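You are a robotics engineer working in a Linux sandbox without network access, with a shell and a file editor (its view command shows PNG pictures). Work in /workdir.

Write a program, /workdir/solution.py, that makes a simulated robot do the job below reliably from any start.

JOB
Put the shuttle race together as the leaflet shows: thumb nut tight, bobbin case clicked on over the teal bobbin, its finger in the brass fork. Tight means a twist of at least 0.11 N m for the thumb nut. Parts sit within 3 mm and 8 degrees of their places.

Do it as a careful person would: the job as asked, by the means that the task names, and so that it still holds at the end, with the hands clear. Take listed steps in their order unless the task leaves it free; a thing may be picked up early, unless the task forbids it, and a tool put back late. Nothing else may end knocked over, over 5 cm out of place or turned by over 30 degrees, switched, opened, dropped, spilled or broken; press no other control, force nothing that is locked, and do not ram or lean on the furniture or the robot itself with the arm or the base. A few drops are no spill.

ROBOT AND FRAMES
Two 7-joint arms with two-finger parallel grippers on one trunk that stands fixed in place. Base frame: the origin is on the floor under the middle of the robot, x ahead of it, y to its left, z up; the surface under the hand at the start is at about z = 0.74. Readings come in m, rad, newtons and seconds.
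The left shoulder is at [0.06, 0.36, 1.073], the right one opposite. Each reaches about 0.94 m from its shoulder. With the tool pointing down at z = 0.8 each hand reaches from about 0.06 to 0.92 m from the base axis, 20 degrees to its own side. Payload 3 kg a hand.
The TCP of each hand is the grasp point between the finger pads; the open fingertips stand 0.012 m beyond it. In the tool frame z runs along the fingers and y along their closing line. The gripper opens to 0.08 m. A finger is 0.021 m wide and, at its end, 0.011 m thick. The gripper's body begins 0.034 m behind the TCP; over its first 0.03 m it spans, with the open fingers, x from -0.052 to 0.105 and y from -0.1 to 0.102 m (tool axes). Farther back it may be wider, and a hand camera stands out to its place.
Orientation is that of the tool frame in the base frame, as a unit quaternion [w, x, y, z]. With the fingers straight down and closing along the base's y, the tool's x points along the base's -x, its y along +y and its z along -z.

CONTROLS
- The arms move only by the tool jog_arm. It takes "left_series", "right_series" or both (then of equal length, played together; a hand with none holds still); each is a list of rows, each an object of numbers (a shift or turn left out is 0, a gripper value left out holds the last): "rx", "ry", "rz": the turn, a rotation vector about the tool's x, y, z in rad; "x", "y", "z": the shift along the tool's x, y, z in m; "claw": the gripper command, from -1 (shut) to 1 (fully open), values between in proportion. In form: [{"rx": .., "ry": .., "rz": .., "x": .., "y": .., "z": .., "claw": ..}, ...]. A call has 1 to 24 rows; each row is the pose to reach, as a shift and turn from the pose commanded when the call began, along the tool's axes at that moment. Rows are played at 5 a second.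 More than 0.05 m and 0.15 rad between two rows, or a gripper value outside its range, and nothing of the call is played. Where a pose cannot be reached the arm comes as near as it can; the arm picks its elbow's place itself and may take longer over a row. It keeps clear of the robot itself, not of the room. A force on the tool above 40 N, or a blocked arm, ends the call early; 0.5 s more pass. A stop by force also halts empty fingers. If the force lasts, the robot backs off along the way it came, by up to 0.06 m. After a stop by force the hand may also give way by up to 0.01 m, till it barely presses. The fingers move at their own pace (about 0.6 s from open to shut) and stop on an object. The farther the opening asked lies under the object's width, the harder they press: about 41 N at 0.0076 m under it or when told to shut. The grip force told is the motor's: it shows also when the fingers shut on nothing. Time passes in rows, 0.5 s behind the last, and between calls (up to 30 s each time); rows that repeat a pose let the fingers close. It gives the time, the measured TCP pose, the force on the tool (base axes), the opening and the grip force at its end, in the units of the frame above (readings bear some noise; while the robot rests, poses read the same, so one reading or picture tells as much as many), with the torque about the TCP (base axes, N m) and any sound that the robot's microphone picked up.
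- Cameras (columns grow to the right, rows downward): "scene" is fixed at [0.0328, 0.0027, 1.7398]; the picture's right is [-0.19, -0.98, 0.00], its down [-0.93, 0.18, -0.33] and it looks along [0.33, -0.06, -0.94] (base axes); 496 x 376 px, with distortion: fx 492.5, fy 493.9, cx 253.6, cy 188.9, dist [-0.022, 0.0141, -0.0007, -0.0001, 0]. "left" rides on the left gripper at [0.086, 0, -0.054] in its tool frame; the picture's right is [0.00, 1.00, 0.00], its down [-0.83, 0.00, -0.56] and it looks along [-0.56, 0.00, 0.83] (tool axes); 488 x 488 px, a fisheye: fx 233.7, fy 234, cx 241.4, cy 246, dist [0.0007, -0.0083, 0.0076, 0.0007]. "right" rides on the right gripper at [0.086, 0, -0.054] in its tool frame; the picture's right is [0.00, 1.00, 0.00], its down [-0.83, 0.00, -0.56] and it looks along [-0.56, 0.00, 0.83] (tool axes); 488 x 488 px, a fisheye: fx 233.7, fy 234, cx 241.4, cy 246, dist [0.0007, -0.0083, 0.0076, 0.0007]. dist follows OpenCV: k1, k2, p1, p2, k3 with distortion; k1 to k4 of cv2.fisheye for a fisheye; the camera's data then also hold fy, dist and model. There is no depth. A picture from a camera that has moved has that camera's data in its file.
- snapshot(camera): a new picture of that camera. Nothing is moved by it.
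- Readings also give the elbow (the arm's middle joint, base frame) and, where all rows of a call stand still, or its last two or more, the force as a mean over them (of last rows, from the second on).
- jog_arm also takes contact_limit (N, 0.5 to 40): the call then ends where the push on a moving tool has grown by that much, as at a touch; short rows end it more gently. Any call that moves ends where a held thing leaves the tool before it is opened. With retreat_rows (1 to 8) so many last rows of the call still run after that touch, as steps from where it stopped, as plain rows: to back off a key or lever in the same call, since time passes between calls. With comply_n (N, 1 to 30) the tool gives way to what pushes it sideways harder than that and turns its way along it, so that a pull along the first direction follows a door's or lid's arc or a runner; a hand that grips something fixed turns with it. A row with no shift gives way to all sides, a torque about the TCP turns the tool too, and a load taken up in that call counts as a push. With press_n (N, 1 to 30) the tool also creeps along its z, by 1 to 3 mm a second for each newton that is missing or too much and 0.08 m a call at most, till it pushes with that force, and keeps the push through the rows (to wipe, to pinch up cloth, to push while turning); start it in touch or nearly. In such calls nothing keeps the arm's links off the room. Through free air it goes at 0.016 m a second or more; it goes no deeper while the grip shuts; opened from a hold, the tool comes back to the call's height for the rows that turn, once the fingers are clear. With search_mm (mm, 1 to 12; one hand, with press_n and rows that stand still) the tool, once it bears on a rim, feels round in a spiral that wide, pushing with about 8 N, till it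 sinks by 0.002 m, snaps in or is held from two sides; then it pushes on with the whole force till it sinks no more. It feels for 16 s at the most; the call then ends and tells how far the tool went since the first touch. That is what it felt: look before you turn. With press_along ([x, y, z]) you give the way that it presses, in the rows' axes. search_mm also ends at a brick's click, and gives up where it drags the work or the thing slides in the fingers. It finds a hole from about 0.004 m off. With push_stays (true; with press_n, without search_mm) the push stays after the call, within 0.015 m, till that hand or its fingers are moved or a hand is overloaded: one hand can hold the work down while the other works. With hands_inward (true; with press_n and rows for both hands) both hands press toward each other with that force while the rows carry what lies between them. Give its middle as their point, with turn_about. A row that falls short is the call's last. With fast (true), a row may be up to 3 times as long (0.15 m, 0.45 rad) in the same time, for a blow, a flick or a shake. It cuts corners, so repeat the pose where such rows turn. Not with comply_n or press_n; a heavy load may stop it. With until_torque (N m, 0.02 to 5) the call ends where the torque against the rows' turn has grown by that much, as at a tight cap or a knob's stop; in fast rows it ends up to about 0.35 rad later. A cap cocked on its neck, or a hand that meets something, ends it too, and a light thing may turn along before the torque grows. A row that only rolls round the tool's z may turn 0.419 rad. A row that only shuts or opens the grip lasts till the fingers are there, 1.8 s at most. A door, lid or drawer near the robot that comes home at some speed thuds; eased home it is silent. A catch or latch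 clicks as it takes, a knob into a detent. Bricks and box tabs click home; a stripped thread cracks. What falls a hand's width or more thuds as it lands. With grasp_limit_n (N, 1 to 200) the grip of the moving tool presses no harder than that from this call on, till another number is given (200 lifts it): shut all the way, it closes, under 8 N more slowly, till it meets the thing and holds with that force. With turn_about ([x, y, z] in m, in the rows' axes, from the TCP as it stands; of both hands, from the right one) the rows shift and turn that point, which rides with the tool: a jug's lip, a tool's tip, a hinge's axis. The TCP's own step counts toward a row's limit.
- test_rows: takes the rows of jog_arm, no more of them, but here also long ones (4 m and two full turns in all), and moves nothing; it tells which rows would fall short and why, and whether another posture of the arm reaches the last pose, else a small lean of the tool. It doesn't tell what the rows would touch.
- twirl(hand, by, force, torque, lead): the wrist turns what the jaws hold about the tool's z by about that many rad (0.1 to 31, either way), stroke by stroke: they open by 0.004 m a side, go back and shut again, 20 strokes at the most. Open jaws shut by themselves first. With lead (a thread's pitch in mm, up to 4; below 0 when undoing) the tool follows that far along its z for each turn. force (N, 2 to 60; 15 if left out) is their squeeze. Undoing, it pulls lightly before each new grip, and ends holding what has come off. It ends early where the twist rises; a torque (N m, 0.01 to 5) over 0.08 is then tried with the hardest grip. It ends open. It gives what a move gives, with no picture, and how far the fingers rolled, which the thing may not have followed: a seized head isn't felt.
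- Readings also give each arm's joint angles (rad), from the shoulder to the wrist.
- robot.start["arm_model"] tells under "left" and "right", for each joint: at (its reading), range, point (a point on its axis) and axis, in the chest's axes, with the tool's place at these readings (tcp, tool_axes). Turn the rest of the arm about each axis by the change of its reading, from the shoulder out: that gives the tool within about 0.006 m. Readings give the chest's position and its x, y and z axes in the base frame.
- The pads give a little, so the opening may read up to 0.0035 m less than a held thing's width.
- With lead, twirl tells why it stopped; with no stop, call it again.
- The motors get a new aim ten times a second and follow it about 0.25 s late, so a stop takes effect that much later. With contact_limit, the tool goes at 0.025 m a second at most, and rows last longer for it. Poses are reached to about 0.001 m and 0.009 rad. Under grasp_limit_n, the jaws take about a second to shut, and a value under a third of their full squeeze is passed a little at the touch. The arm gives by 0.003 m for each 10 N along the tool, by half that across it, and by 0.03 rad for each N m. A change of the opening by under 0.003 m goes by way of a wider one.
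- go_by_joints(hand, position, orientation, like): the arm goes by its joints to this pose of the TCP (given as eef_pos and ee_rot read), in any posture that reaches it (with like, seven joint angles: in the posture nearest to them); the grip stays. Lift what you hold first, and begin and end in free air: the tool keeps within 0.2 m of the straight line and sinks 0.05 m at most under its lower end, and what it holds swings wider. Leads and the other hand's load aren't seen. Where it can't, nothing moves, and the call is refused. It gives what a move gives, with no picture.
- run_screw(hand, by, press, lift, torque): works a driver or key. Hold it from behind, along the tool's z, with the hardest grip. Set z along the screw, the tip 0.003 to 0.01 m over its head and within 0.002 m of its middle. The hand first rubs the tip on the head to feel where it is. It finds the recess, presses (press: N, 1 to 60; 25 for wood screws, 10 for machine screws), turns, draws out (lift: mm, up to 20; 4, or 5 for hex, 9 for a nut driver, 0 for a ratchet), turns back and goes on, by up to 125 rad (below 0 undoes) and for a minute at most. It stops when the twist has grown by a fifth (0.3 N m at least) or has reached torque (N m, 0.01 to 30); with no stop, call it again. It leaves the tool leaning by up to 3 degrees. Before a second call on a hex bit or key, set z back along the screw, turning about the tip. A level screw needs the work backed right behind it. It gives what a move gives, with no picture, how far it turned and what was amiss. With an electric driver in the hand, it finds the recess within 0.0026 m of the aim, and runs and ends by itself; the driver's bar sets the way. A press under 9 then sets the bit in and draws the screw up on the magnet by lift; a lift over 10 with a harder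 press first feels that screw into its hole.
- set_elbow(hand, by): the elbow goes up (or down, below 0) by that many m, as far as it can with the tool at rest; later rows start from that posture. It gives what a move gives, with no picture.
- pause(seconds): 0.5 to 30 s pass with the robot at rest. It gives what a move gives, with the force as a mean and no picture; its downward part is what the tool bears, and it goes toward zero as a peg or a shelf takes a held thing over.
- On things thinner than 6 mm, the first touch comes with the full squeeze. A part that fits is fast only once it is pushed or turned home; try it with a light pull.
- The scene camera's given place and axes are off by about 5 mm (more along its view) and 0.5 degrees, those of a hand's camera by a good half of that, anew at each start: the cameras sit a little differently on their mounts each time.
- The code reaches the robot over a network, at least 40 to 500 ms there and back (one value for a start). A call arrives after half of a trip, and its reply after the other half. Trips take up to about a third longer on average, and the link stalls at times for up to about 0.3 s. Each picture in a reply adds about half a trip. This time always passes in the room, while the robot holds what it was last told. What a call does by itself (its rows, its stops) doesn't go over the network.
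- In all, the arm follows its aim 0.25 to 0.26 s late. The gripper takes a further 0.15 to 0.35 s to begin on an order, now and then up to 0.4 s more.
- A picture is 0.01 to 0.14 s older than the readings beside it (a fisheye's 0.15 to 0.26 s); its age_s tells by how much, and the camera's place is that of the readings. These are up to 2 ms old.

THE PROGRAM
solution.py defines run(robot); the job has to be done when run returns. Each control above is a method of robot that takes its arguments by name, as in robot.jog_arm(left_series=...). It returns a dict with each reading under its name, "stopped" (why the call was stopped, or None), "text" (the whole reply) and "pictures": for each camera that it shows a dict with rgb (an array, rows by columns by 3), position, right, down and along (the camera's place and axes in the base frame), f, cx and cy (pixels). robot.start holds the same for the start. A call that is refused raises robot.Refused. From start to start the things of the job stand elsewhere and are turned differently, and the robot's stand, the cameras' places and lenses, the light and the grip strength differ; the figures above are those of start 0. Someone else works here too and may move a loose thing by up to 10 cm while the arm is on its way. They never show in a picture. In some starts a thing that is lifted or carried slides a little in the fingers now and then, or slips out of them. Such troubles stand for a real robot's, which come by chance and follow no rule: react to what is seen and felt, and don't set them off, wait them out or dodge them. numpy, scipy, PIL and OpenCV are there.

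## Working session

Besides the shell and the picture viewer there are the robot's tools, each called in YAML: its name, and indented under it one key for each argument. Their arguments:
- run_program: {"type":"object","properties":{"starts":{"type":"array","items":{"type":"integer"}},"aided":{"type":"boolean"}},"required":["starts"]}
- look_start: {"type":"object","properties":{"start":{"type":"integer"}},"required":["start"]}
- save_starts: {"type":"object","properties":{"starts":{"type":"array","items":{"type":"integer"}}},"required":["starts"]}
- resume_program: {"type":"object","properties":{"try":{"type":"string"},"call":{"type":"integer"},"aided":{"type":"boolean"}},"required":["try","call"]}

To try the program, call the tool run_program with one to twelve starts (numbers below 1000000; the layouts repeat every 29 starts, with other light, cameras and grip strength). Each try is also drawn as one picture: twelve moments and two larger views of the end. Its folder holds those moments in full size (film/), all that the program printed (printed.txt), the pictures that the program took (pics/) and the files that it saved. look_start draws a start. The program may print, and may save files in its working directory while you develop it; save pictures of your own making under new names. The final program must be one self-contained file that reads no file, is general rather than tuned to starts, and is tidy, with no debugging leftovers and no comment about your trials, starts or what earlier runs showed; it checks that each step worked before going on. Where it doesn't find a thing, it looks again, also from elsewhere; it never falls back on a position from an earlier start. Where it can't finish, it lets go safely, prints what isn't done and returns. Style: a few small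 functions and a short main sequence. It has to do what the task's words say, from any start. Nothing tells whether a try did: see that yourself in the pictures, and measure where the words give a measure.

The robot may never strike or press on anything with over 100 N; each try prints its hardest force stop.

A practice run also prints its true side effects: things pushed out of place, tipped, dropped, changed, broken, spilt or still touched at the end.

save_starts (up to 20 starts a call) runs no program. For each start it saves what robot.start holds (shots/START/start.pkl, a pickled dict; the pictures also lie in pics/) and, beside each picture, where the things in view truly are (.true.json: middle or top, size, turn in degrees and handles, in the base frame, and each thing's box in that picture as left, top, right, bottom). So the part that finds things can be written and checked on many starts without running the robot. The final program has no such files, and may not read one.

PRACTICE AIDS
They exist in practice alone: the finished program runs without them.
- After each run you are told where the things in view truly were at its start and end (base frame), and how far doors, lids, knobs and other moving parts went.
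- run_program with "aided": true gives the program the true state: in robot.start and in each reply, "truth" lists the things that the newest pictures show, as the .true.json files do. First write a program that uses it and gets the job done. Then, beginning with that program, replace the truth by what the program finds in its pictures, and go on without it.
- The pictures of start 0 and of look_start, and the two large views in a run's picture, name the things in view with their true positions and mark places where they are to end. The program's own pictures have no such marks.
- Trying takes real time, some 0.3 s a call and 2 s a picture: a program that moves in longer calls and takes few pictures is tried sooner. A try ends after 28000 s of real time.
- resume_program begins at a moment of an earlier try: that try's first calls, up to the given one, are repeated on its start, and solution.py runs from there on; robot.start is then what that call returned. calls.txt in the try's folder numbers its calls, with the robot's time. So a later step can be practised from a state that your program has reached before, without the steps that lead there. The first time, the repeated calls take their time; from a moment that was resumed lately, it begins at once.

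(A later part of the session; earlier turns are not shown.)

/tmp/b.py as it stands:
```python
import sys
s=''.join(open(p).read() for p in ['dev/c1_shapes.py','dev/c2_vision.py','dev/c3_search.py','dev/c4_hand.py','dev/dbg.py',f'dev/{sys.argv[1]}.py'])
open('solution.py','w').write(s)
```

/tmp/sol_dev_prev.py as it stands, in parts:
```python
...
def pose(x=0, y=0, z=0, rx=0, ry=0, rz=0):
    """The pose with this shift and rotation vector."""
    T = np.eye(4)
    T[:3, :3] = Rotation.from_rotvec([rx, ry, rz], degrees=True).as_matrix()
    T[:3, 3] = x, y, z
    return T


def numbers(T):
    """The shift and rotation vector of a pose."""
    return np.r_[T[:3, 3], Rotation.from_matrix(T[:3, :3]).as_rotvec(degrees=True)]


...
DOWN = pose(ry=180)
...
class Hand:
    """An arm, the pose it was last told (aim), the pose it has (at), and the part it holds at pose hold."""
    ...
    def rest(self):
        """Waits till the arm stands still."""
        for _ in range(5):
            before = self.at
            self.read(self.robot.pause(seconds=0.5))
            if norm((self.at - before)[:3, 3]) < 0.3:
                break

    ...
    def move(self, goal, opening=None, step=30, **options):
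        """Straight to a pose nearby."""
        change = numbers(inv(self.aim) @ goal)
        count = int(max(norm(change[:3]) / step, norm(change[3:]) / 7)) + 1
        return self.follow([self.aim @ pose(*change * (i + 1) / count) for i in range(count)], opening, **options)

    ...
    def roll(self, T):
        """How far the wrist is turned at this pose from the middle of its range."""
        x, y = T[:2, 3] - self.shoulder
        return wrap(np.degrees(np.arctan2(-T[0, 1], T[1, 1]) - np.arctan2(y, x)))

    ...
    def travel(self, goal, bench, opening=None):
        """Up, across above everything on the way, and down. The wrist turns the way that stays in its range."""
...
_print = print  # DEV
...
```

run_program:
  starts: [13]

```text
start 13: the program ran to its end; ended at 20 s after 14 calls; force stops 0; side effects: none; picture: runs/033_start13/film.png
truly, at the start (base frame, m): shuttle race middle [0.574, 0.116, 0.761], turned -81.0 degrees; shuttle hook middle [0.352, -0.352, 0.749], turned 121.0 degrees; teal bobbin middle [0.549, -0.307, 0.752], turned -119.0 degrees; race ring middle [0.348, -0.075, 0.746], turned -8.0 degrees; thumb nut middle [0.611, -0.287, 0.748], turned 179.0 degrees; bobbin case middle [0.465, -0.26, 0.755], turned -131.0 degrees; green long-sleeved top middle [0.703, -0.453, 0.769]; leaflet middle [0.745, -0.078, 0.873], turned -90.0 degrees; yellow t-shirt middle [0.706, 0.35, 0.777]; shuttle parts tray middle [0.475, -0.21, 0.747], turned -90.0 degrees
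truly, at the end (base frame, m): shuttle race middle [0.574, 0.116, 0.761], turned -81.0 degrees; shuttle hook middle [0.352, -0.352, 0.749], turned 121.0 degrees; teal bobbin middle [0.549, -0.307, 0.752], turned -119.0 degrees; race ring middle [0.348, -0.075, 0.746], turned -8.0 degrees; thumb nut middle [0.611, -0.287, 0.748], turned 179.0 degrees; bobbin case middle [0.465, -0.26, 0.755], turned -131.0 degrees; yellow t-shirt middle [0.706, 0.35, 0.777]
(520, -269, 860, 165) roll -26 right_eef_pos: [0.5167, -0.2693, 0.8603] | right_ee_rot: [0.0, 0.128, 0.992, -0.002] | right_joint angles: [0.089, 0.157, 0.101, 2.515, -0.042, 0.469, 0.483] | right_elbow: [0.1879, -0.3407, 1.3719] | right joints allow a turn about the tool's z of: [1.571, -4.887]
(345, 207, 860, -144) roll -27 right_eef_pos: [0.3473, 0.2062, 0.8585] | right_ee_rot: [0.0, -0.309, 0.951, -0.001] | right_joint angles: [0.723, 0.583, 0.405, 1.878, -0.328, 0.745, 0.682] | right_elbow: [0.2175, -0.1768, 1.2943] | right joints allow a turn about the tool's z of: [2.094, -4.712]
(337, 326, 840, 132) roll -116 right_eef_pos: [0.3363, 0.3263, 0.8398] | right_ee_rot: [-0.001, 0.406, 0.914, 0.0] | right_joint angles: [1.133, 0.878, 0.075, 1.339, -0.07, 0.929, 2.058] | right_elbow: [0.1825, -0.089, 1.2116] | right joints allow a turn about the tool's z of: [0.349, -6.109]
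up every row is in reach
x every row is in reach
-x every row is in reach
y every row is in reach
-y every row is in reach
rz every row is in reach
-rz every row is in reach
(337, 326, 1000, 132) roll -116 right_eef_pos: [0.3385, 0.3256, 1.0012] | right_ee_rot: [-0.001, 0.405, 0.914, -0.001] | right_joint angles: [1.164, 0.684, 0.03, 1.244, -0.017, 1.213, 2.028] | right_elbow: [0.1607, -0.117, 1.2687] | right joints allow a turn about the tool's z of: [0.175, -5.934]
T the hand did not get where it was sent
(520, -340, 1026, 180) roll -116 right_eef_pos: [0.3383, 0.3258, 1.0178] | right_ee_rot: [-0.001, 0.405, 0.914, -0.001] | right_joint angles: [1.164, 0.675, 0.03, 1.218, -0.017, 1.25, 2.028] | right_elbow: [0.1607, -0.1163, 1.2648]
```

```bash
cd /workdir && cat > dev/exp20.py <<'E'

class B:
    wide=None
    def read(s,h,p): return np.full(len(p),800.)
def short(r): return ' | '.join(l for l in r['text'].splitlines() if not l.startswith(('left_','chest','right_wrist','right_torque','right_gri','right_mean','time','right_elbow')))[:600]+' STOPPED '+str(r.get('stopped'))+' '+str([k for k in r if not k.startswith(('left_','right_','chest'))])
class P:
    def __init__(s,r): s.r=r; s.start=r.start; s.Refused=r.Refused; s.on=False
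    def __getattr__(s,n):
        def f(**k):
            r=getattr(s.r,n)(**k)
            if s.on and n!='pause': _print('  ',n,short(r))
            return r
        return f
def run(robot):
    robot=P(robot)
    h=Hand(robot,'right'); l=Hand(robot,'left'); b=B()
    l.travel(pose(370,540,1100)@DOWN,b)
    def go(x,y,z,hd):
        try: h.travel(pose(x,y,z,rz=hd+180)@DOWN,b)
        except Trouble as t: _print('T',t)
        _print((x,y,z,hd),'roll',round(h.roll(h.at)))
    go(520,-269,860,165); go(345,207,860,-144); go(337,326,1000,132)
    robot.on=True
    go(520,-340,1026,180)
    robot.jog_arm(right_series=[dict(z=-0.02)])
    robot.jog_arm(right_series=[dict(rz=-0.1)])
    robot.jog_arm(right_series=[dict(z=0.02)])
    robot.jog_arm(right_series=[dict(rz=0.1*k) for k in range(1,8)])
    robot.jog_arm(right_series=[dict(z=0.02)])
    robot.jog_arm(right_series=[dict(rz=-0.1)])
E
python3 /tmp/b.py exp20
```

```text
(no output)
```

run_program:
  starts: [13]

```text
start 13: the program ran to its end; ended at 26 s after 13 calls; force stops 0; side effects: none; picture: runs/034_start13/film.png
truly, at the start (base frame, m): shuttle race middle [0.574, 0.116, 0.761], turned -81.0 degrees; shuttle hook middle [0.352, -0.352, 0.749], turned 121.0 degrees; teal bobbin middle [0.549, -0.307, 0.752], turned -119.0 degrees; race ring middle [0.348, -0.075, 0.746], turned -8.0 degrees; thumb nut middle [0.611, -0.287, 0.748], turned 179.0 degrees; bobbin case middle [0.465, -0.26, 0.755], turned -131.0 degrees; green long-sleeved top middle [0.703, -0.453, 0.769]; leaflet middle [0.745, -0.078, 0.873], turned -90.0 degrees; yellow t-shirt middle [0.706, 0.35, 0.777]; shuttle parts tray middle [0.475, -0.21, 0.747], turned -90.0 degrees
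truly, at the end (base frame, m): shuttle race middle [0.574, 0.116, 0.761], turned -81.0 degrees; shuttle hook middle [0.352, -0.352, 0.749], turned 121.0 degrees; teal bobbin middle [0.549, -0.307, 0.752], turned -119.0 degrees; race ring middle [0.348, -0.075, 0.746], turned -8.0 degrees; thumb nut middle [0.611, -0.287, 0.748], turned 179.0 degrees; bobbin case middle [0.465, -0.26, 0.755], turned -131.0 degrees; yellow t-shirt middle [0.706, 0.35, 0.777]
d not get where it was sent
(520, -340, 1026, 180) roll -116
   jog_arm right_eef_pos: [0.3372, 0.3245, 1.02] | right_ee_rot: [0.0, 0.407, 0.914, 0.001] | right_joint angles: [1.07, 0.672, 0.169, 1.229, -0.113, 1.25, 2.079] | right hand out of reach, approached as far as the arm can: row 1 (row 1: the arm would meet the other arm; short by 0.02 m and 0.0 rad) | right joints allow a turn about the tool's z of: [0.0, -5.934] STOPPED None ['stopped', 'text', 'time_s', 'right hand out of reach, approached as far as the arm can', "right joints allow a turn about the tool's z of", 'pictures']
   jog_arm right_eef_pos: [0.3372, 0.3246, 1.0203] | right_ee_rot: [0.001, 0.359, 0.933, 0.002] | right_joint angles: [1.059, 0.672, 0.187, 1.229, -0.124, 1.25, 1.981] | right joints allow a turn about the tool's z of: [0.175, -5.934] STOPPED None ['stopped', 'text', 'time_s', "right joints allow a turn about the tool's z of", 'pictures']
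   jog_arm right_eef_pos: [0.3366, 0.3229, 1.0002] | right_ee_rot: [0.001, 0.361, 0.933, 0.001] | right_joint angles: [1.059, 0.677, 0.183, 1.272, -0.124, 1.203, 1.984] | right joints allow a turn about the tool's z of: [0.175, -5.934] STOPPED None ['stopped', 'text', 'time_s', "right joints allow a turn about the tool's z of", 'pictures']
   jog_arm right_eef_pos: [0.3368, 0.3244, 0.9999] | right_ee_rot: [-0.002, 0.63, 0.777, 0.0] | right_joint angles: [1.906, 1.379, -1.651, 1.18, 1.426, 1.717, 2.07] | right hand out of reach, approached as far as the arm can: row 7 (row 7: joint 7 at its end (1 is at the shoulder); short by 0.001 m and 0.07 rad) | right joints allow a turn about the tool's z of: [0.0, -5.76] STOPPED None ['stopped', 'text', 'time_s', 'right hand out of reach, approached as far as the arm can', "right joints allow a turn about the tool's z of", 'pictures']
   jog_arm right_eef_pos: [0.3371, 0.3253, 0.9801] | right_ee_rot: [0.0, 0.63, 0.777, -0.001] | right_joint angles: [1.911, 1.415, -1.649, 1.196, 1.456, 1.702, 2.065] | right joints allow a turn about the tool's z of: [0.0, -5.76] STOPPED None ['stopped', 'text', 'time_s', "right joints allow a turn about the tool's z of", 'pictures']
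   jog_arm right_eef_pos: [0.3373, 0.3253, 0.981] | right_ee_rot: [-0.002, 0.591, 0.806, -0.001] | right_joint angles: [1.913, 1.408, -1.642, 1.197, 1.447, 1.696, 1.967] | right joints allow a turn about the tool's z of: [0.0, -5.585] STOPPED None ['stopped', 'text', 'time_s', "right joints allow a turn about the tool's z of", 'pictures']
```

```bash
cd /workdir && for s in 87 90 93 95 100 106 110 94; do echo "== $s"; grep -h "insert\|located\|check\|PRINT" runs/030_start$s/log.txt | cut -c1-175; done
```

```text
== 87
[15 c59 142s] located hook [ 0.2 -0.1 -0.2  1.5  0.   0. ]
[18 c77 175s] insert hook [0 0] above 1.56 base [-0.05 -0.77 23.56  0.06 -0.1  -0.02] tips 30.2 ('true', array([-0. , -1.8, 24. ,  0. ]), 2)
[19 c83 184s] insert hook [0 0] above 0.33 base [-0.21 -0.71 22.33  0.08 -0.24 -0.16] tips 28.6 ('true', array([-0.1, -0.8, 22. ,  0. ]), 2)
[20 c87 189s] check hook 0.48 [-0.09 -0.27 -0.38  0.17 -0.67  0.56] ('true', array([-0.1, -0.8, 22. ,  0. ]), 0)
[22 c95 200s] located bobbin [ 0.4  0.5 -0.2 -0.   0.   0. ]
[25 c111 227s] insert bobbin [0 0] above 3.7 base [  1.    -1.34  37.99   0.01  -0.25 -89.9 ] tips 40.7 ('true', array([ 1., -2., 38., -1.]), 1)
[26 c117 235s] insert bobbin [0 0] above 0.4 base [ -0.64   0.35  34.44   0.11   0.13 -90.11] tips 37.4 ('true', array([-1., -0., 35., -2.]), 0)
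[27 c121 240s] check bobbin 0.7 [ 0.15  0.06  0.19  0.47 -0.65 -0.02] ('true', array([ 0.,  0., 24., -1.]), 0)
[29 c128 250s] located ring [-0.2  1.   6.1 -0.   6.5  7. ]
[32 c144 280s] insert ring [0 0] above 9.6 base [-0.63 -0.6  37.6  -0.14  0.04 -0.29] tips 43.5 ('true', array([ 0., -1., 37.,  1.]), 0)
[33 c150 291s] insert ring [0 0] above 0.37 base [-0.55 -0.07 28.37  0.11  0.33 -0.02] tips 34.3 ('true', array([ 0.,  0., 28.,  0.]), 0)
[34 c154 296s] check ring 0.62 [-0.34  0.36  0.17 -0.49  0.3  -0.04] ('true', array([ 0.,  0., 28.,  0.]), 0)
[36 c161 306s] located nut [-0.   0.5 -0.2  0.   0.   0. ]
[39 c177 332s] insert nut [0 0] above -0.85 base [ 38.02   1.16  37.65  -0.09   0.14 -89.92] tips 42.7 ('true', array([ 37.,  -1.,  38., 142.]), 0)
[39 c229 444s] PRINT Trying again: row 1 steps farther than a row can; nothing moved.
[43 c248 475s] PRINT Gave up: the hand did not get where it was sent. Not fitted: nut, case.
== 90
[15 c58 155s] located hook [-0.3  0.4 -1.   2.2  0.   0. ]
[18 c74 191s] insert hook [0 0] above 1.57 base [ 0.12  0.02 23.57 -0.21 -0.05 -0.02] tips 30.2 ('true', array([ 0.4,  0.5, 24. ,  2. ]), 0)
[19 c80 202s] insert hook [0 0] above -0.81 base [-0.02 -0.08 21.19 -0.26  0.06 -0.18] tips 28.0 ('true', array([-0.3, -0.2, 22. ,  2. ]), 0)
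[20 c85 209s] check hook 0.46 [-0.01  0.18  0.3  -0.21  0.5   0.1 ] ('true', array([-0.3, -0.2, 22. ,  2. ]), 0)
[22 c92 221s] located bobbin [ 0.1  0.5 -0.2 -0.   0.   0. ]
[25 c108 253s] insert bobbin [0 0] above 0.4 base [  -0.21    0.08   34.25    0.08    0.13 -140.13] tips 37.4 ('true', array([  -0.,    0.,   34., -136.]), 0)
[26 c113 260s] check bobbin 0.8 [-0.12  0.02  0.44  0.03  0.05 -0.01] ('true', array([  -0.,    0.,   24., -136.]), 0)
[28 c120 272s] located ring [-2.4  0.1 12.8  0.2 18.7 19. ]
[30 c132 299s] PRINT Trying again: the ring did not come up.
[32 c140 310s] located ring [-1.8  0.1 12.   0.1 17.3 17. ]
[34 c151 334s] PRINT Trying again: stopped in row 3 (right hand): the held thing left the tool; the commanded pose is now the measured one.
[36 c160 347s] located ring [-1.3 -0.1  7.7  0.1 12.3 12. ]
[39 c177 389s] insert ring [0 0] above 3.95 base [ 0.36 -0.26 31.95  0.3   0.1  -0.05] tips 33.5 ('true', array([ 0.8,  0.7, 32. , -0. ]), 0)
[40 c183 400s] insert ring [0 0] above 10.78 base [-0.71 -0.76 38.78 -0.23 -0.14 -0.05] tips 40.2 ('true', array([-0.8, -0.7, 35. , -0. ]), 5)
[41 c189 412s] insert ring [0.9 0. ] above 2.45 base [-0.55 -0.67 30.45  0.1  -0.1   0.12] tips 32.0 ('true', array([-0.,  0., 29., -0.]), 2)
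[42 c195 425s] insert ring [-0.45  0.78] above -0.29 base [-0.22  0.82 27.71 -0.31  0.   -0.31] tips 29.4 ('true', array([ 0.8,  0.7, 28. , -0. ]), 0)
[43 c200 432s] check ring 0.54 [ 0.2   0.25 -0.09 -0.02 -0.08 -0.27] ('true', array([ 0.8,  0.7, 28. , -0. ]), 0)
[45 c207 443s] located nut [-0.2  0.1 -0.2 -0.   0.   0. ]
[48 c223 477s] insert nut [0 0] above 3.2 base [  36.64   -0.56   41.7    -0.27    0.4  -140.18] tips 44.6 ('true', array([  36.1,   -0.4,   41. , -125. ]), 2)
[49 c229 488s] insert nut [0 0] above -0.71 base [  37.35    0.04   37.79    0.19    0.25 -140.06] tips 40.7 ('true', array([  36.9,    0.3,   38. , -125. ]), 0)
[51 c299 645s] located case [ 0.   0.6 -0.2 -0.5  0.   0. ]
[54 c316 683s] insert case [0 0] above -3.1 base [ 0.69 -1.01 29.66  0.18  0.22  0.32] tips 37.4 ('true', array([ 1.4,  0.5, 30. ,  2. ]), 1)
[55 c320 688s] check case 0.53 [-0.05 -0.28  2.35 -0.52 -0.96 -0.26] ('true', array([-1., -0., 25., -1.]), 0)
[55 c320 688s] PRINT Trying again: the case does not sit right.
[84 c425 915s] located case [-0.3  1.  -1.9 -0.4  0.   0. ]
[87 c440 955s] insert case [0 0] above 4.7 base [ 0.05 -0.42 35.11 -0.02 -0.09  0.06] tips 45.2 ('true', array([ 0.7, -0.9, 35. , -4. ]), 1)
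[88 c447 968s] insert case [0 0] above -3.3 base [ 0.   -0.44 27.2  -0.08 -0.06  0.03] tips 37.2 ('true', array([-0.4, -0.8, 27. , -1. ]), 0)
[89 c451 974s] check case 0.53 [-0.57  0.36  2.13  1.39 -0.73 -2.06] ('true', array([-1., -0., 25., -1.]), 0)
[89 c456 986s] PRINT The shuttle race is together.
== 93
[15 c62 143s] located hook [ 0.4  0.3 -0.1  1.3  0.   0. ]
[17 c73 163s] PRINT Trying again: stopped in row 7 (right hand): the held thing left the tool; the commanded pose is now the measured one.
[23 c96 197s] located hook [ 0.1  0.4 -0.1  1.4  0.   0. ]
[25 c107 216s] PRINT Trying again: stopped in row 8 (right hand): the held thing left the tool; the commanded pose is now the measured one.
[31 c131 251s] located hook [ 0.3 -0.1 -0.1  1.2  0.   0. ]
[34 c148 280s] insert hook [0 0] above 5.85 base [-0.01 -1.84 27.85  0.26 -0.08 -0.29] tips 34.0 ('true', array([ 0.5, -1.9, 27. , -2. ]), 1)
[35 c154 288s] insert hook [0 0] above 5.0 base [-0.64  0.22 27.   -0.1  -0.26  0.05] tips 33.2 ('true', array([ 0.2,  0.4, 26. , -2. ]), 1)
[36 c160 297s] insert hook [0.9 0. ] above -0.01 base [-0.57 -0.29 21.99 -0.22  0.05 -0.15] tips 28.3 ('true', array([-0.1, -0.6, 22. , -2. ]), 0)
[37 c164 301s] check hook 0.52 [-0.17 -0.03 -0.15  0.26 -0.15  0.67] ('true', array([-0.1, -0.6, 22. , -2. ]), 0)
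[39 c170 310s] located bobbin [ 0.3 -0.1 -0.1  0.   0.   0. ]
[42 c186 337s] insert bobbin [0 0] above 4.2 base [-1.04 -0.18 37.4  -0.09  0.18 70.26] tips 41.2 ('true', array([-0.9,  0.3, 38. , -3. ]), 1)
[43 c192 346s] insert bobbin [0 0] above 0.2 base [ 0.35  0.1  33.49 -0.08  0.26 69.85] tips 37.2 ('true', array([ 0.3,  0.9, 34. , -3. ]), 1)
[44 c196 350s] check bobbin 0.53 [ 0.32  0.69  0.4   0.93  0.18 -0.03] ('true', array([ 0.3,  0.9, 24. , -3. ]), 0)
[67 c285 486s] PRINT Gave up: the ring is not to be seen. Not fitted: ring, nut, case.
== 95
[15 c59 147s] located hook [ 0.1 -0.5  0.1  1.2  0.   0. ]
[18 c75 179s] insert hook [0 0] above 5.01 base [ 0.46  1.5  27.01 -0.03 -0.1  -0.06] tips 33.3 ('true', array([ 0.9,  1.2, 27. ,  2. ]), 1)
[19 c82 189s] insert hook [0 0] above 4.39 base [ 1.25 -0.57 26.39  0.12 -0.2   0.05] tips 32.6 ('true', array([ 1.7,  0. , 27. ,  2. ]), 1)
[20 c88 200s] insert hook [0.9 0. ] above 0.66 base [ 1.03 -0.39 22.66 -0.21  0.19  0.09] tips 28.8 ('true', array([ 1.7,  0. , 23. ,  2. ]), 1)
[21 c92 204s] check hook 0.52 [ 0.24 -0.1  -0.21  0.43  0.9  -2.15] ('true', array([ 0.7,  0.2, 22. ,  1. ]), 0)
[23 c98 213s] located bobbin [-0.1 -0.2  0.1  0.   0.   0. ]
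[26 c115 245s] insert bobbin [0 0] above 2.3 base [  1.38   0.45  36.71   0.12   0.39 -99.99] tips 39.3 ('true', array([  0.3,   2. ,  38. , 118. ]), 0)
[27 c121 254s] insert bobbin [0 0] above 4.0 base [  -0.99   -0.49   38.05    0.2    -0.28 -100.07] tips 41.0 ('true', array([ -2.8,   1.5,  39. , 118. ]), 0)
[28 c129 266s] insert bobbin [0.9 0. ] above 3.5 base [  1.58  -0.15  37.14   0.11   0.06 -99.92] tips 40.5 ('true', array([ -0.7,   2.1,  39. , 118. ]), 1)
[29 c135 276s] insert bobbin [-0.45  0.78] above 4.1 base [ -0.46   1.12  37.46  -0.07   0.02 -99.93] tips 41.1 ('true', array([ -2.5,   3.4,  39. , 118. ]), 1)
[30 c141 284s] insert bobbin [-0.45 -0.78] above 4.1 base [ -0.25  -0.47  37.26  -0.14  -0.16 -99.92] tips 41.1 ('true', array([ -2.8,   1.5,  39. , 118. ]), 1)
[31 c147 294s] insert bobbin [0.45 0.78] above 3.8 base [  0.07  -0.1   36.75  -0.24   0.29 -99.97] tips 40.8 ('true', array([ -2.7,   2.4,  39. , 118. ]), 2)
[32 c154 305s] insert bobbin [-0.9  0. ] above 4.1 base [  -1.91   -1.1    36.87   -0.25   -0.03 -100.04] tips 41.1 ('true', array([ -5.8,   1.9,  39. , 118. ]), 2)
[33 c161 316s] insert bobbin [ 0.45 -0.78] above 4.0 base [  0.07  -1.61  36.63  -0.06  -0.13 -99.99] tips 41.0 ('true', array([ -2.8,   1.5,  39. , 118. ]), 2)
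[33 c161 316s] PRINT Trying again: the bobbin does not go in.
[35 c172 333s] located bobbin [0.1 0.1 0.1 0.  0.  0. ]
[38 c189 361s] insert bobbin [0 0] above 4.7 base [   1.51   -1.31   37.8    -0.11   -0.21 -100.01] tips 41.7 ('true', array([  1.8,  -1.3,  38. , 100. ]), 1)
[39 c196 373s] insert bobbin [0 0] above 0.3 base [ -0.55   0.97  33.41  -0.08  -0.01 -99.99] tips 37.3 ('true', array([ -0.8,   1.1,  34. , 101. ]), 0)
[40 c201 379s] check bobbin 0.63 [ 0.38  0.19  0.2  -0.04 -0.19 -0.  ] ('true', array([  0.2,   1. ,  24. , 101. ]), 0)
[42 c208 390s] located ring [ 0.2  0.3  0.1 -0.4  0.   0. ]
[45 c224 423s] insert ring [0 0] above 12.79 base [-3.03  0.74 40.79 -0.03  0.17  0.17] tips 48.1 ('true', array([-1.8,  1.3, 39. ,  1. ]), 3)
[46 c230 432s] insert ring [0 0] above 13.74 base [ 1.   -0.2  41.74  0.12 -0.15 -0.14] tips 49.1 ('true', array([ 2. , -0.3, 42. ,  0. ]), 0)
[47 c236 442s] insert ring [0.9 0. ] above 13.61 base [ 1.19  0.17 41.61 -0.12 -0.05 -0.32] tips 48.9 ('true', array([ 2.1,  0.7, 41. ,  0. ]), 1)
[48 c242 454s] insert ring [-0.45  0.78] above 0.3 base [ 0.68 -0.32 28.3  -0.1   0.22 -0.06] tips 35.7 ('true', array([ 1. , -0.2, 28. ,  0. ]), 0)
[49 c246 458s] check ring 0.53 [ 0.5  -0.12  0.01  0.14 -0.1  -0.13] ('true', array([ 1. , -0.2, 28. ,  0. ]), 0)
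[51 c253 472s] located nut [ 0.6  0.3  0.1 -0.   0.   0. ]
[54 c271 506s] insert nut [0 0] above -0.25 base [ 37.14   1.7   38.25   0.04  -0.25 -99.82] tips 40.9 ('true', array([ 37.7,   0.5,  39. , -25. ]), 0)
[54 c324 630s] PRINT Trying again: row 1 steps farther than a row can; nothing moved.
[58 c339 657s] PRINT Gave up: the hand did not get where it was sent. Not fitted: nut, case.
== 100
[15 c62 147s] located hook [-0.4  0.  -0.1  1.3  0.   0. ]
[18 c77 178s] insert hook [0 0] above 4.93 base [-0.57  0.45 26.93  0.37 -0.13 -0.01] tips 33.1 ('true', array([-1.2,  0.5, 27. ,  2. ]), 1)
[19 c83 186s] insert hook [0 0] above 5.27 base [-0.64  0.41 27.27  0.04  0.    0.03] tips 33.7 ('true', array([-1.2,  0.5, 27. ,  2. ]), 1)
[20 c89 195s] insert hook [0.9 0. ] above 4.65 base [ 0.14  0.85 26.65 -0.02  0.02 -0.09] tips 33.2 ('true', array([-0.2,  0.4, 27. ,  2. ]), 1)
[21 c95 204s] insert hook [-0.45  0.78] above 5.15 base [-0.85  0.66 27.15  0.01  0.06 -0.05] tips 33.7 ('true', array([-1.2,  0.5, 27. ,  2. ]), 1)
[22 c101 213s] insert hook [-0.45 -0.78] above -0.55 base [-0.54 -0.33 21.45 -0.    0.   -0.08] tips 28.0 ('true', array([-0.4, -0.6, 22. ,  2. ]), 1)
[23 c105 217s] check hook 0.52 [-0.29 -0.01  0.17 -0.1  -0.24 -0.15] ('true', array([-0.4, -0.6, 22. ,  2. ]), 0)
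[25 c112 228s] located bobbin [ 0.1  0.4 -0.9  0.   0.   0. ]
[28 c127 257s] insert bobbin [0 0] above 0.2 base [-0.54  0.55 30.19  0.03  0.12 79.95] tips 37.2 ('true', array([ -1. ,   0.2,  32. , -40. ]), 1)
[29 c131 261s] check bobbin 0.6 [-0.66  0.55  0.44  1.41 -0.27 -0.01] ('true', array([ -1. ,   0.2,  24. , -40. ]), 0)
[31 c137 270s] located ring [ 0.2  0.2 -0.1 -0.4  0.   0. ]
[34 c153 306s] insert ring [0 0] above -0.49 base [-0.44  0.39 27.51  0.26  0.31 -0.1 ] tips 33.1 ('true', array([ 0.2,  1. , 28. ,  0. ]), 0)
[35 c157 311s] check ring 0.6 [-0.09  0.4   0.09 -0.65  0.04 -0.22] ('true', array([ 0.2,  1. , 28. ,  0. ]), 0)
[37 c163 324s] located nut [-0.6  0.7 -0.1 -0.   0.   0. ]
[40 c178 351s] insert nut [0 0] above -0.98 base [37.16 -0.   37.52 -0.01 -0.12 80.11] tips 40.7 ('true', array([ 37.5,   0.1,  38. , -98. ]), 0)
[42 c249 492s] located case [ 0.   0.8 -0.9  0.8  0.   0. ]
[45 c264 523s] insert case [0 0] above 3.0 base [-0.01  0.16 36.46  0.18 -0.16 -0.08] tips 43.5 ('true', array([-1.7,  1.6, 37. ,  2. ]), 1)
[46 c271 533s] insert case [0 0] above 2.9 base [ 0.17  0.1  36.52  0.15 -0.07 -0.06] tips 43.4 ('true', array([-1.7,  1.6, 37. ,  2. ]), 1)
[47 c277 542s] insert case [0.9 0. ] above 2.8 base [ 0.55  0.03 36.43  0.05  0.16  0.03] tips 43.3 ('true', array([-0.5,  1.4, 37. ,  4. ]), 1)
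[48 c283 551s] insert case [-0.45  0.78] above 2.9 base [-0.38  1.61 36.66  0.39  0.14  0.01] tips 43.4 ('true', array([-2.1,  2.8, 37. ,  6. ]), 1)
[49 c289 560s] insert case [-0.45 -0.78] above 2.6 base [-0.97 -0.89 36.23  0.09 -0.09 -0.11] tips 43.1 ('true', array([-2.2,  0.8, 37. ,  8. ]), 1)
[50 c295 569s] insert case [0.45 0.78] above 3.1 base [ 0.09  0.95 36.9  -0.15  0.1   0.1 ] tips 43.6 ('true', array([-1.8,  2.8, 37. ,  9. ]), 1)
[51 c301 577s] insert case [-0.9  0. ] above 2.8 base [-0.86  0.42 36.55 -0.32  0.29  0.05] tips 43.3 ('true', array([-2.9,  2. , 37. ,  9. ]), 1)
[52 c307 586s] insert case [ 0.45 -0.78] above 0.3 base [ 0.69 -0.68 34.12 -0.03  0.32 -0.24] tips 40.8 ('true', array([-1. ,  1.7, 34. ,  9. ]), 1)
[53 c311 590s] check case 0.48 [ 0.03 -0.17  2.87  2.54 -0.14  0.02] ('true', array([-1.1,  0.7, 25. ,  9. ]), 4)
[53 c311 590s] PRINT Trying again: the case does not sit right.
[64 c353 676s] PRINT Gave up: the hand did not get where it was sent. Not fitted: case.
== 106
[15 c61 150s] located hook [0.2 0.1 0.1 1.2 0.  0. ]
[18 c77 183s] insert hook [0 0] above -0.08 base [-0.74  0.31 21.92  0.05 -0.07 -0.12] tips 28.7 ('true', array([-1.3,  0.2, 22. , -3. ]), 0)
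[19 c82 189s] check hook 0.54 [-0.31  0.32 -0.11 -0.25 -0.6  -0.51] ('true', array([-1.3,  0.2, 22. , -3. ]), 0)
[21 c89 202s] located bobbin [-0.2 -0.3  0.1 -0.   0.   0. ]
[24 c106 236s] insert bobbin [0 0] above 5.6 base [ 0.07 -1.52 39.16 -0.09  0.2  89.89] tips 42.6 ('true', array([  0.,  -2.,  39., 121.]), 1)
[25 c113 248s] insert bobbin [0 0] above -0.2 base [ 0.3  -0.15 33.37  0.21  0.13 90.01] tips 36.8 ('true', array([  0.,   0.,  34., 121.]), 0)
[26 c117 252s] check bobbin 0.8 [-0.31  0.1  -0.03 -0.23 -0.18 -0.  ] ('true', array([ -1.,  -0.,  24., 123.]), 0)
[28 c124 267s] located ring [ -0.2   0.5   5.1 179.9 179.2   0. ]
[32 c145 318s] located ring [  0.6  -0.3   5.  179.8 179.3   0. ]
[36 c165 369s] located ring [-0.1  0.4  0.1 -0.3  0.   0. ]
[39 c181 407s] insert ring [0 0] above -0.02 base [ 0.42  0.65 27.98 -0.3   0.17 -0.  ] tips 33.2 ('true', array([-0.,  1., 28.,  0.]), 0)
[40 c185 411s] check ring 0.56 [ 0.23  0.68  0.09  0.24 -0.06 -0.37] ('true', array([-0.,  1., 28.,  0.]), 0)
[42 c193 425s] located nut [-0.4  0.4  0.1  0.   0.   0. ]
[45 c209 456s] insert nut [0 0] above 3.34 base [36.65  0.11 41.84  0.31 -0.2  89.91] tips 45.9 ('true', array([36. ,  0.6, 41. , 22. ]), 2)
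[46 c216 466s] insert nut [0 0] above 3.63 base [37.59  0.3  42.13  0.23 -0.21 89.81] tips 46.2 ('true', array([37. ,  0.6, 42. , 22. ]), 2)
[47 c223 477s] insert nut [0.9 0. ] above 3.38 base [37.93 -0.22 41.88  0.24 -0.16 89.83] tips 45.9 ('true', array([38. ,  0.7, 42. , 22. ]), 1)
[48 c230 488s] insert nut [-0.45  0.78] above 4.09 base [37.12  1.29 42.59 -0.46  0.29 90.45] tips 46.7 ('true', array([37. ,  1.6, 42. , 22. ]), 1)
[49 c236 498s] insert nut [-0.45 -0.78] above -0.64 base [37.26 -0.58 37.86 -0.43  0.28 90.3 ] tips 41.9 ('true', array([37. , -0.4, 38. , 23. ]), 0)
[51 c307 648s] located case [-0.5  1.  -0.7 -0.1  0.   0. ]
[54 c326 690s] insert case [0 0] above 1.7 base [-0.06  0.32 33.9  -0.13 -0.25  0.36] tips 42.2 ('true', array([-0.1,  0.2, 34. ,  0. ]), 1)
[55 c333 704s] insert case [0 0] above -3.4 base [ 0.23 -0.1  28.66 -0.15 -0.22 -0.08] tips 37.1 ('true', array([-0.1,  0.2, 29. ,  0. ]), 1)
[56 c338 710s] check case 0.57 [-0.48  0.36  2.35  0.17 -0.93 -0.68] ('true', array([-1.3,  0.2, 25. , -1. ]), 0)
[56 c338 710s] PRINT Trying again: the case does not sit right.
[86 c447 933s] located case [ 0.6  1.1 -1.6  1.6  0.   0. ]
[89 c463 976s] insert case [0 0] above -4.21 base [-0.5  -0.01 24.16 -0.18 -0.02  0.24] tips 36.29 ('true', array([-0.2,  1.2, 25. ,  0. ]), 0)
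[90 c468 982s] check case 0.58 [-0.38  0.26  1.78 -0.22 -0.66 -0.51] ('true', array([-0.2,  1.2, 25. ,  0. ]), 0)
[90 c473 992s] PRINT The shuttle race is together.
== 110
[15 c57 131s] located hook [ 0.4 -0.6  0.2  1.4  0.   0. ]
[18 c73 159s] insert hook [0 0] above 5.86 base [-0.33 -1.21 27.86 -0.05 -0.08 -0.13] tips 33.9 ('true', array([-1.5, -2.2, 27. ,  2. ]), 2)
[19 c79 167s] insert hook [0 0] above 5.4 base [ 0.47 -0.34 27.92  0.02 -0.01 -0.02] tips 33.4 ('true', array([-0.9, -0.9, 26. ,  2. ]), 1)
[20 c86 175s] insert hook [0.9 0. ] above 6.3 base [ 0.2   1.8  28.83 -0.09  0.15 -0.23] tips 34.3 ('true', array([-0.8,  1.3, 27. ,  1. ]), 2)
[21 c92 182s] insert hook [-0.45  0.78] above 6.3 base [ 0.25  1.92 28.77  0.04 -0.03  0.15] tips 34.3 ('true', array([-0.8,  1.3, 27. ,  1. ]), 2)
[22 c98 190s] insert hook [-0.45 -0.78] above 6.4 base [-0.86 -1.2  29.22  0.03 -0.05  0.12] tips 34.4 ('true', array([-2.9, -1.7, 27. ,  1. ]), 2)
[23 c104 197s] insert hook [0.45 0.78] above 6.3 base [ 1.22  2.43 29.49 -0.05  0.06  0.11] tips 34.3 ('true', array([-1.2,  2.2, 27. , -0. ]), 2)
[24 c111 205s] insert hook [-0.9  0. ] above 6.4 base [-1.11 -1.92 29.49  0.12 -0.06 -0.2 ] tips 34.4 ('true', array([-3.9, -2. , 27. , -0. ]), 2)
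[25 c117 213s] insert hook [ 0.45 -0.78] above 6.0 base [-0.38 -0.68 29.15 -0.11 -0.24 -0.16] tips 34.0 ('true', array([-1.9, -1.3, 27. ,  1. ]), 2)
[25 c117 213s] PRINT Trying again: the hook does not go in.
[27 c128 229s] located hook [-0.3 -0.1  0.2  1.3  0.   0. ]
[30 c143 254s] insert hook [0 0] above 4.6 base [ 0.48  0.59 26.72  0.03 -0.25  0.11] tips 32.6 ('true', array([-0.4,  0.3, 27. ,  2. ]), 1)
[31 c149 262s] insert hook [0 0] above 4.7 base [-0.21 -1.38 26.7   0.18  0.21  0.06] tips 33.0 ('true', array([-1.5, -2.2, 27. ,  2. ]), 2)
[32 c155 270s] insert hook [0.9 0. ] above 3.9 base [ 0.35  0.42 25.9  -0.27  0.03  0.23] tips 32.5 ('true', array([-0.4,  0.3, 26. ,  2. ]), 3)
[33 c161 277s] insert hook [-0.45  0.78] above 4.04 base [-1.    0.85 26.04  0.03  0.16 -0.21] tips 32.8 ('true', array([-1.3, -0. , 26. ,  2. ]), 4)
[34 c168 286s] insert hook [-0.45 -0.78] above 4.57 base [-0.81 -1.37 26.57  0.04  0.06  0.01] tips 33.3 ('true', array([-1.5, -2.2, 27. ,  2. ]), 4)
[35 c174 294s] insert hook [0.45 0.78] above 4.37 base [ 0.37  0.53 26.37  0.15  0.15  0.34] tips 32.9 ('true', array([-0.4,  0.3, 27. ,  2. ]), 2)
[36 c181 302s] insert hook [-0.9  0. ] above 4.55 base [-2.61  0.13 26.55  0.02 -0.24 -0.11] tips 33.0 ('true', array([-3.2, -0.7, 27. ,  2. ]), 2)
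[37 c187 311s] insert hook [ 0.45 -0.78] above -0.41 base [ 0.46 -0.73 21.59  0.02 -0.04 -0.08] tips 28.1 ('true', array([-0.9, -0.9, 22. ,  2. ]), 2)
[38 c191 315s] check hook 0.56 [ 0.02 -0.44  0.42  0.46  0.22 -0.85] ('true', array([-0.6, -1.9, 22. ,  2. ]), 0)
[40 c199 326s] located bobbin [-0.4  0.1 -0.6  0.   0.   0. ]
[43 c215 353s] insert bobbin [0 0] above -0.3 base [-0.32  0.76 32.86  0.02  0.02 19.82] tips 36.7 ('true', array([  -0.4,    0.9,   34. , -160. ]), 0)
[44 c219 357s] check bobbin 0.56 [ 0.42  0.78  0.52 -0.21 -0.44 -0.09] ('true', array([   0.,   -0.,   24., -160.]), 0)
[46 c227 368s] located ring [ 0.2 -0.9  4.  -0.3  5.3  5. ]
[49 c242 400s] insert ring [0 0] above 12.42 base [-0.76  0.16 40.42  0.13  0.1  -0.13] tips 45.6 ('true', array([-1.3,  0.6, 40. , -1. ]), 1)
[50 c249 410s] insert ring [0 0] above 8.32 base [-1.28 -0.53 36.32  0.24 -0.04 -0.05] tips 41.3 ('true', array([-0.9, -0.4, 36. , -0. ]), 1)
[51 c255 418s] insert ring [0.9 0. ] above 14.88 base [ 1.63  0.9  42.88  0.28  0.01  0.22] tips 47.8 ('true', array([ 1.9,  0.7, 43. , -0. ]), 1)
[52 c261 426s] insert ring [-0.45  0.78] above 13.65 base [ 0.24  0.77 41.65  0.08 -0.04  0.07] tips 46.6 ('true', array([ 0.6,  1.3, 41. , -1. ]), 1)
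[53 c268 436s] insert ring [-0.45 -0.78] above 9.73 base [ 0.08 -1.08 37.73 -0.29 -0.01 -0.09] tips 42.5 ('true', array([ 0.4, -0.9, 37. , -0. ]), 1)
[54 c274 445s] insert ring [0.45 0.78] above 4.31 base [ 0.11  0.24 32.31 -0.18 -0.29 -0.19] tips 37.2 ('true', array([ 0., -0., 32., -1.]), 1)
[55 c280 456s] insert ring [-0.9  0. ] above 0.27 base [-0.91 -0.22 28.27 -0.24 -0.13 -0.23] tips 33.0 ('true', array([-0.9, -0.4, 28. , -0. ]), 1)
[56 c284 460s] check ring 0.64 [-0.77 -0.39  0.53  0.32  0.44  0.25] ('true', array([-0.9, -0.4, 28. , -0. ]), 0)
[58 c292 473s] located nut [-0.2 -0.1  0.2  0.   0.   0. ]
[61 c309 498s] insert nut [0 0] above 3.61 base [37.52  1.14 42.11 -0.22  0.69 19.95] tips 46.8 ('true', array([ 37.3,   0.4,  42. , -25. ]), 1)
[62 c315 506s] insert nut [0 0] above 4.36 base [37.04  1.29 42.86  0.27 -0.33 19.85] tips 47.4 ('true', array([ 37. ,   1.3,  42. , -26. ]), 3)
[63 c321 514s] insert nut [0.9 0. ] above -0.52 base [37.29 -0.73 37.98 -0.08 -0.18 20.39] tips 42.4 ('true', array([ 36.8,  -0.2,  38. , -24. ]), 0)
[63 c374 622s] PRINT Trying again: row 1 steps farther than a row can; nothing moved.
[66 c387 640s] PRINT Gave up: the hand did not get where it was sent. Not fitted: nut, case.
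== 94
[15 c56 146s] located hook [ 0.7 -0.3  0.1  1.3  0.   0. ]
[18 c72 182s] insert hook [0 0] above 5.32 base [ 1.24  0.13 27.32 -0.26  0.15  0.52] tips 33.6 ('true', array([ 0.8, -0.9, 27. , -3. ]), 1)
[19 c78 192s] insert hook [0 0] above 0.32 base [-0.83 -0.13 22.32  0.18  0.13  0.18] tips 28.5 ('true', array([-0.5, -1.5, 22. , -3. ]), 0)
[20 c82 197s] check hook 0.43 [-0.19 -0.2  -0.17 -0.22 -0.32  0.77] ('true', array([-0.5, -1.5, 22. , -3. ]), 0)
[30 c118 257s] PRINT Gave up: the hand did not get where it was sent. Not fitted: bobbin, ring, nut, case.
```

```bash
cd /workdir && cat > dev/exp21.py <<'E'

class B:
    wide=None
    def read(s,h,p): return np.full(len(p),800.)
def run(robot):
    h=Hand(robot,'right'); l=Hand(robot,'left'); b=B()
    l.travel(pose(370,540,1100)@DOWN,b)
    rng=np.random.default_rng(1); out=[]
    def e(G): return (h.at-G)[:3,3].round(2).tolist()
    for k in range(8):
        G=pose(rng.uniform(380,560),rng.uniform(-50,200),850,rz=rng.uniform(-40,170))@DOWN
        h.travel(pose(z=25)@G,b,20); s=f'{G[:2,3].round()} arrive {e(pose(z=25)@G)}'
        h.rest(); s+=f' rest {e(pose(z=25)@G)}'
        drift = numbers(inv(h.aim) @ h.at); h.aim = h.aim @ pose(*drift * (1 if norm(drift) > 1.3 else 0.3))
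        h.move(pose(z=15)@G,step=5,contact_limit=3); h.rest(); s+=f'\n   down {e(pose(z=15)@G)}'
        for i in range(3*(k%2)):
            h.aim=h.at; h.move(pose(z=15)@G); h.rest(); s+=f' settle {e(pose(z=15)@G)}'
        for z in 10,5,0:
            h.move(pose(z=z)@G,step=1,contact_limit=3); h.rest(); s+=f' z{z} {e(pose(z=z)@G)}'
        out.append(s)
    open('out.txt','w').write('\n'.join(out)+'\n')
E
python3 /tmp/b.py exp21
```

```text
(no output)
```

run_program:
  starts: [95]

```text
start 95: the program ran to its end; ended at 180 s after 112 calls; force stops 0; side effects: none; picture: runs/035_start95/film.png
truly, at the start (base frame, m): shuttle race middle [0.479, 0.08, 0.761], turned 104.0 degrees; shuttle hook middle [0.543, -0.03, 0.749], turned -175.0 degrees; teal bobbin middle [0.369, 0.131, 0.746], turned -142.0 degrees; race ring middle [0.308, -0.036, 0.746], turned 100.0 degrees; thumb nut middle [0.48, -0.366, 0.748], turned 73.0 degrees; bobbin case middle [0.29, -0.272, 0.749], turned 49.0 degrees; yellow t-shirt middle [0.656, 0.35, 0.777]; leaflet middle [0.709, -0.073, 0.873], turned -91.0 degrees; green long-sleeved top middle [0.653, -0.453, 0.769]; shuttle parts tray middle [0.425, -0.21, 0.747], turned -90.0 degrees
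truly, at the end (base frame, m): shuttle race middle [0.479, 0.08, 0.761], turned 104.0 degrees; shuttle hook middle [0.543, -0.03, 0.749], turned -175.0 degrees; teal bobbin middle [0.369, 0.131, 0.746], turned -142.0 degrees; race ring middle [0.308, -0.036, 0.746], turned 100.0 degrees; thumb nut middle [0.48, -0.366, 0.748], turned 73.0 degrees; bobbin case middle [0.29, -0.272, 0.749], turned 49.0 degrees; shuttle parts tray middle [0.425, -0.21, 0.747], turned -90.0 degrees; leaflet middle [0.709, -0.073, 0.873], turned -91.0 degrees; yellow t-shirt middle [0.656, 0.35, 0.777]
```

```bash
cd /workdir && cat runs/035_start95/out.txt
```

```text
[472. 188.] arrive [-0.03, -0.22, 1.7] rest [0.27, -0.42, 1.3]
   down [0.07, 0.18, -1.6] z10 [-0.53, -0.82, -1.5] z5 [0.47, -0.12, -2.0] z0 [-1.03, -0.52, -2.2]
[551.  28.] arrive [-0.66, -1.56, -1.4] rest [-0.76, -1.36, -1.5]
   down [0.24, 0.34, -0.2] settle [0.24, 0.34, -0.2] settle [-0.06, 0.54, -0.4] settle [0.04, 0.44, -0.4] z10 [-0.86, 0.14, 0.2] z5 [-0.56, -0.46, 1.5] z0 [0.24, 0.44, 1.2]
[529.  52.] arrive [-0.39, 0.7, 0.9] rest [-0.39, 0.7, 0.9]
   down [0.11, -0.8, 1.0] z10 [-0.19, -0.4, 0.2] z5 [-0.29, -0.7, 0.7] z0 [0.01, -1.1, 0.9]
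[385. 138.] arrive [0.44, -0.08, 4.3] rest [0.84, -0.28, 4.2]
   down [-1.06, -0.48, -2.1] settle [-0.36, 0.72, 0.2] settle [-0.16, -0.18, -0.1] settle [-0.16, 0.82, -0.1] z10 [-0.06, -0.38, -0.5] z5 [0.34, -0.68, -1.5] z0 [0.64, -0.28, -1.4]
[439. 147.] arrive [-0.65, 0.69, -1.8] rest [-0.55, 0.59, -1.6]
   down [-0.15, -0.41, -0.2] z10 [1.15, -0.51, 0.2] z5 [0.25, -1.01, -0.3] z0 [0.45, -0.91, -1.3]
[462. -16.] arrive [0.97, -0.51, -1.8] rest [0.77, -0.21, -1.8]
   down [0.57, 0.39, 0.6] settle [-0.23, -0.91, 0.7] settle [0.47, 0.29, 0.8] settle [-0.13, -0.11, -1.5] z10 [-0.23, 0.19, -0.6] z5 [-0.13, -0.11, -0.7] z0 [0.17, -0.81, -0.6]
[417.  16.] arrive [0.78, -1.18, -0.5] rest [0.88, -1.18, -0.6]
   down [-0.52, -0.68, -0.9] z10 [-1.02, -0.28, -0.6] z5 [-0.92, 0.32, -0.8] z0 [-1.52, 0.82, 0.0]
[430.  71.] arrive [-2.07, 1.3, -1.0] rest [-2.07, 1.3, -1.0]
   down [0.83, -0.8, 0.6] settle [-0.07, -0.4, -0.6] settle [0.33, 0.3, -0.7] settle [-0.27, 0.0, 0.6] z10 [-0.37, 0.9, 2.2] z5 [0.33, 1.3, 1.3] z0 [-0.87, 0.3, 1.2]
```

```bash
cd /workdir && grep -l "search_mm\|press_n\|comply_n" dev/*.py runs/*/solution.py | head -20; ls dev; ls runs | sed 's/_start.*//' | uniq -c | tr '\n' ' '
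```

```text
runs/014_start2/solution.py
runs/015_start2/solution.py
runs/016_start2/solution.py
runs/017_start2/solution.py
runs/018_start2/solution.py
runs/019_start2/solution.py
runs/020_start2/solution.py
runs/021_start2/solution.py
runs/022_start2/solution.py
runs/023_start2/solution.py
runs/024_start2/solution.py
runs/024_start30/solution.py
runs/024_start31/solution.py
runs/024_start37/solution.py
runs/024_start38/solution.py
runs/024_start41/solution.py
runs/025_start2/solution.py
runs/026_start3/solution.py
runs/027_start7/solution.py
X.pkl
build.py
c1_shapes.py
c2_vision.py
c3_search.py
c4_hand.py
c5_look.py
c6_steps.py
col.py
collect.py
dbg.py
ed.py
exp1.py
exp2.py
exp20.py
exp21.py
exp3.py
exp4.py
exp5.py
expT.py
fit0.py
geo.py
layouts.txt
leaf.py
lib0.py
measure.py
mos.py
parts.py
parts2.py
refit.py
sheet.py
t.py
t1.py
t10.py
t11.py
t12.py
t13.py
t14.py
t15.py
t16.py
t17.py
t18.py
t2.py
t3.py
t4.py
t5.py
t6.py
t7.py
t8.py
t9.py
v1.py
v2.py
      1 002       1 004       1 005       1 006       1 007       1 008       1 009       1 010       6 011      12 012      11 013       1 014       1 015       1 016       1 017       1 018       1 019       1 020       1 021       1 022       1 023       6 024       1 025       1 026       1 027       1 028       3 029      12 030       1 031       1 032       1 033       1 034       1 035 
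```

```bash
cd /workdir && for r in 014_start2 016_start2 018_start2 020_start2 022_start2 024_start2 027_start7; do echo "== $r"; grep -n "search_mm\|press_n\|comply_n" runs/$r/solution.py | cut -c1-200; done; sed -n '/^def insert/,/^def /p' runs/014_start2/solution.py | head -60; cat runs/014_start2/printed.txt | tail -30 | cut -c1-220
```

```text
== 014_start2
298:        self.aim = self.at if self.stopped or missed or 'press_n' in options else goals[-1]
== 016_start2
297:        self.aim = self.at if self.stopped or missed or 'press_n' in options else goals[-1]
== 018_start2
303:            self.aim = self.at if self.stopped or missed or 'press_n' in options else goals[-1]
== 020_start2
303:            self.aim = self.at if self.stopped or missed or 'press_n' in options else goals[-1]
== 022_start2
303:            self.aim = self.at if self.stopped or missed or 'press_n' in options else goals[-1]
== 024_start2
303:            self.aim = self.at if self.stopped or missed or 'press_n' in options else goals[-1]
== 027_start7
336:            self.aim = self.at if self.stopped or missed or 'press_n' in options else goals[-1]
chest position: [0.0002, -0.0001, 1.0729]
chest axes: [[1.0, 0.0, 0.0], [0.0, 1.0, 0.0], [0.0, 0.0, 1.0]]
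fingers rolled: 12.008
strokes: 5
[35] ['nut', array([ 37. ,  -0.6,  33. , -40. ]), 'tilt', 0] ['race', array([0., 0., 0., 0.]), 'tilt', 0] [ -0.51  -0.96   4.63  -0.99   1.27 -83.59] call 138
[35] time_s: 375.1
left_eef_pos: [0.4001, 0.4994, 1.0499]
left_ee_rot: [0.0, -0.001, 1.0, 0.0]
left_wrist_force: [1.2, 0.3, -0.2]
left_mean force: [-0.15, 0.05, 0.04]
left_torque: [0.02, 0.01, -0.03]
left_gripper_width: 0.0796
left_gripper_force: 0.1
left_joint angles: [-0.11, -0.557, -0.267, 2.655, -0.162, 1.033, -0.253]
left_elbow: [-0.0413, 0.3719, 1.3839]
right_eef_pos: [0.4449, 0.0235, 0.7971]
right_ee_rot: [-0.013, 0.098, 0.995, -0.004]
right_wrist_force: [0.4, -0.7, 0.4]
right_mean force: [0.21, -0.07, 0.16]
right_torque: [-0.01, -0.02, 0.01]
right_gripper_width: 0.03
right_gripper_force: 0.1
right_joint angles: [0.852, 0.478, -0.063, 2.213, 0.094, 0.475, 0.908]
right_elbow: [0.21, -0.1987, 1.3152]
chest position: [0.0002, -0.0001, 1.0729]
chest axes: [[1.0, 0.0, 0.0], [0.0, 1.0, 0.0], [0.0, 0.0, 1.0]]
fingers rolled: 12.008
strokes: 5
[36] ['nut', array([  37. ,   -0.6,   33. , -170. ]), 'tilt', 0] ['race', array([0., 0., 0., 0.]), 'tilt', 0] [ -0.75  -0.25   4.63  -0.52   1.38 -51.41] call 141
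[37] ['nut', array([  37. ,   -0.6,   33. , -170. ]), 'tilt', 0] call 144
```

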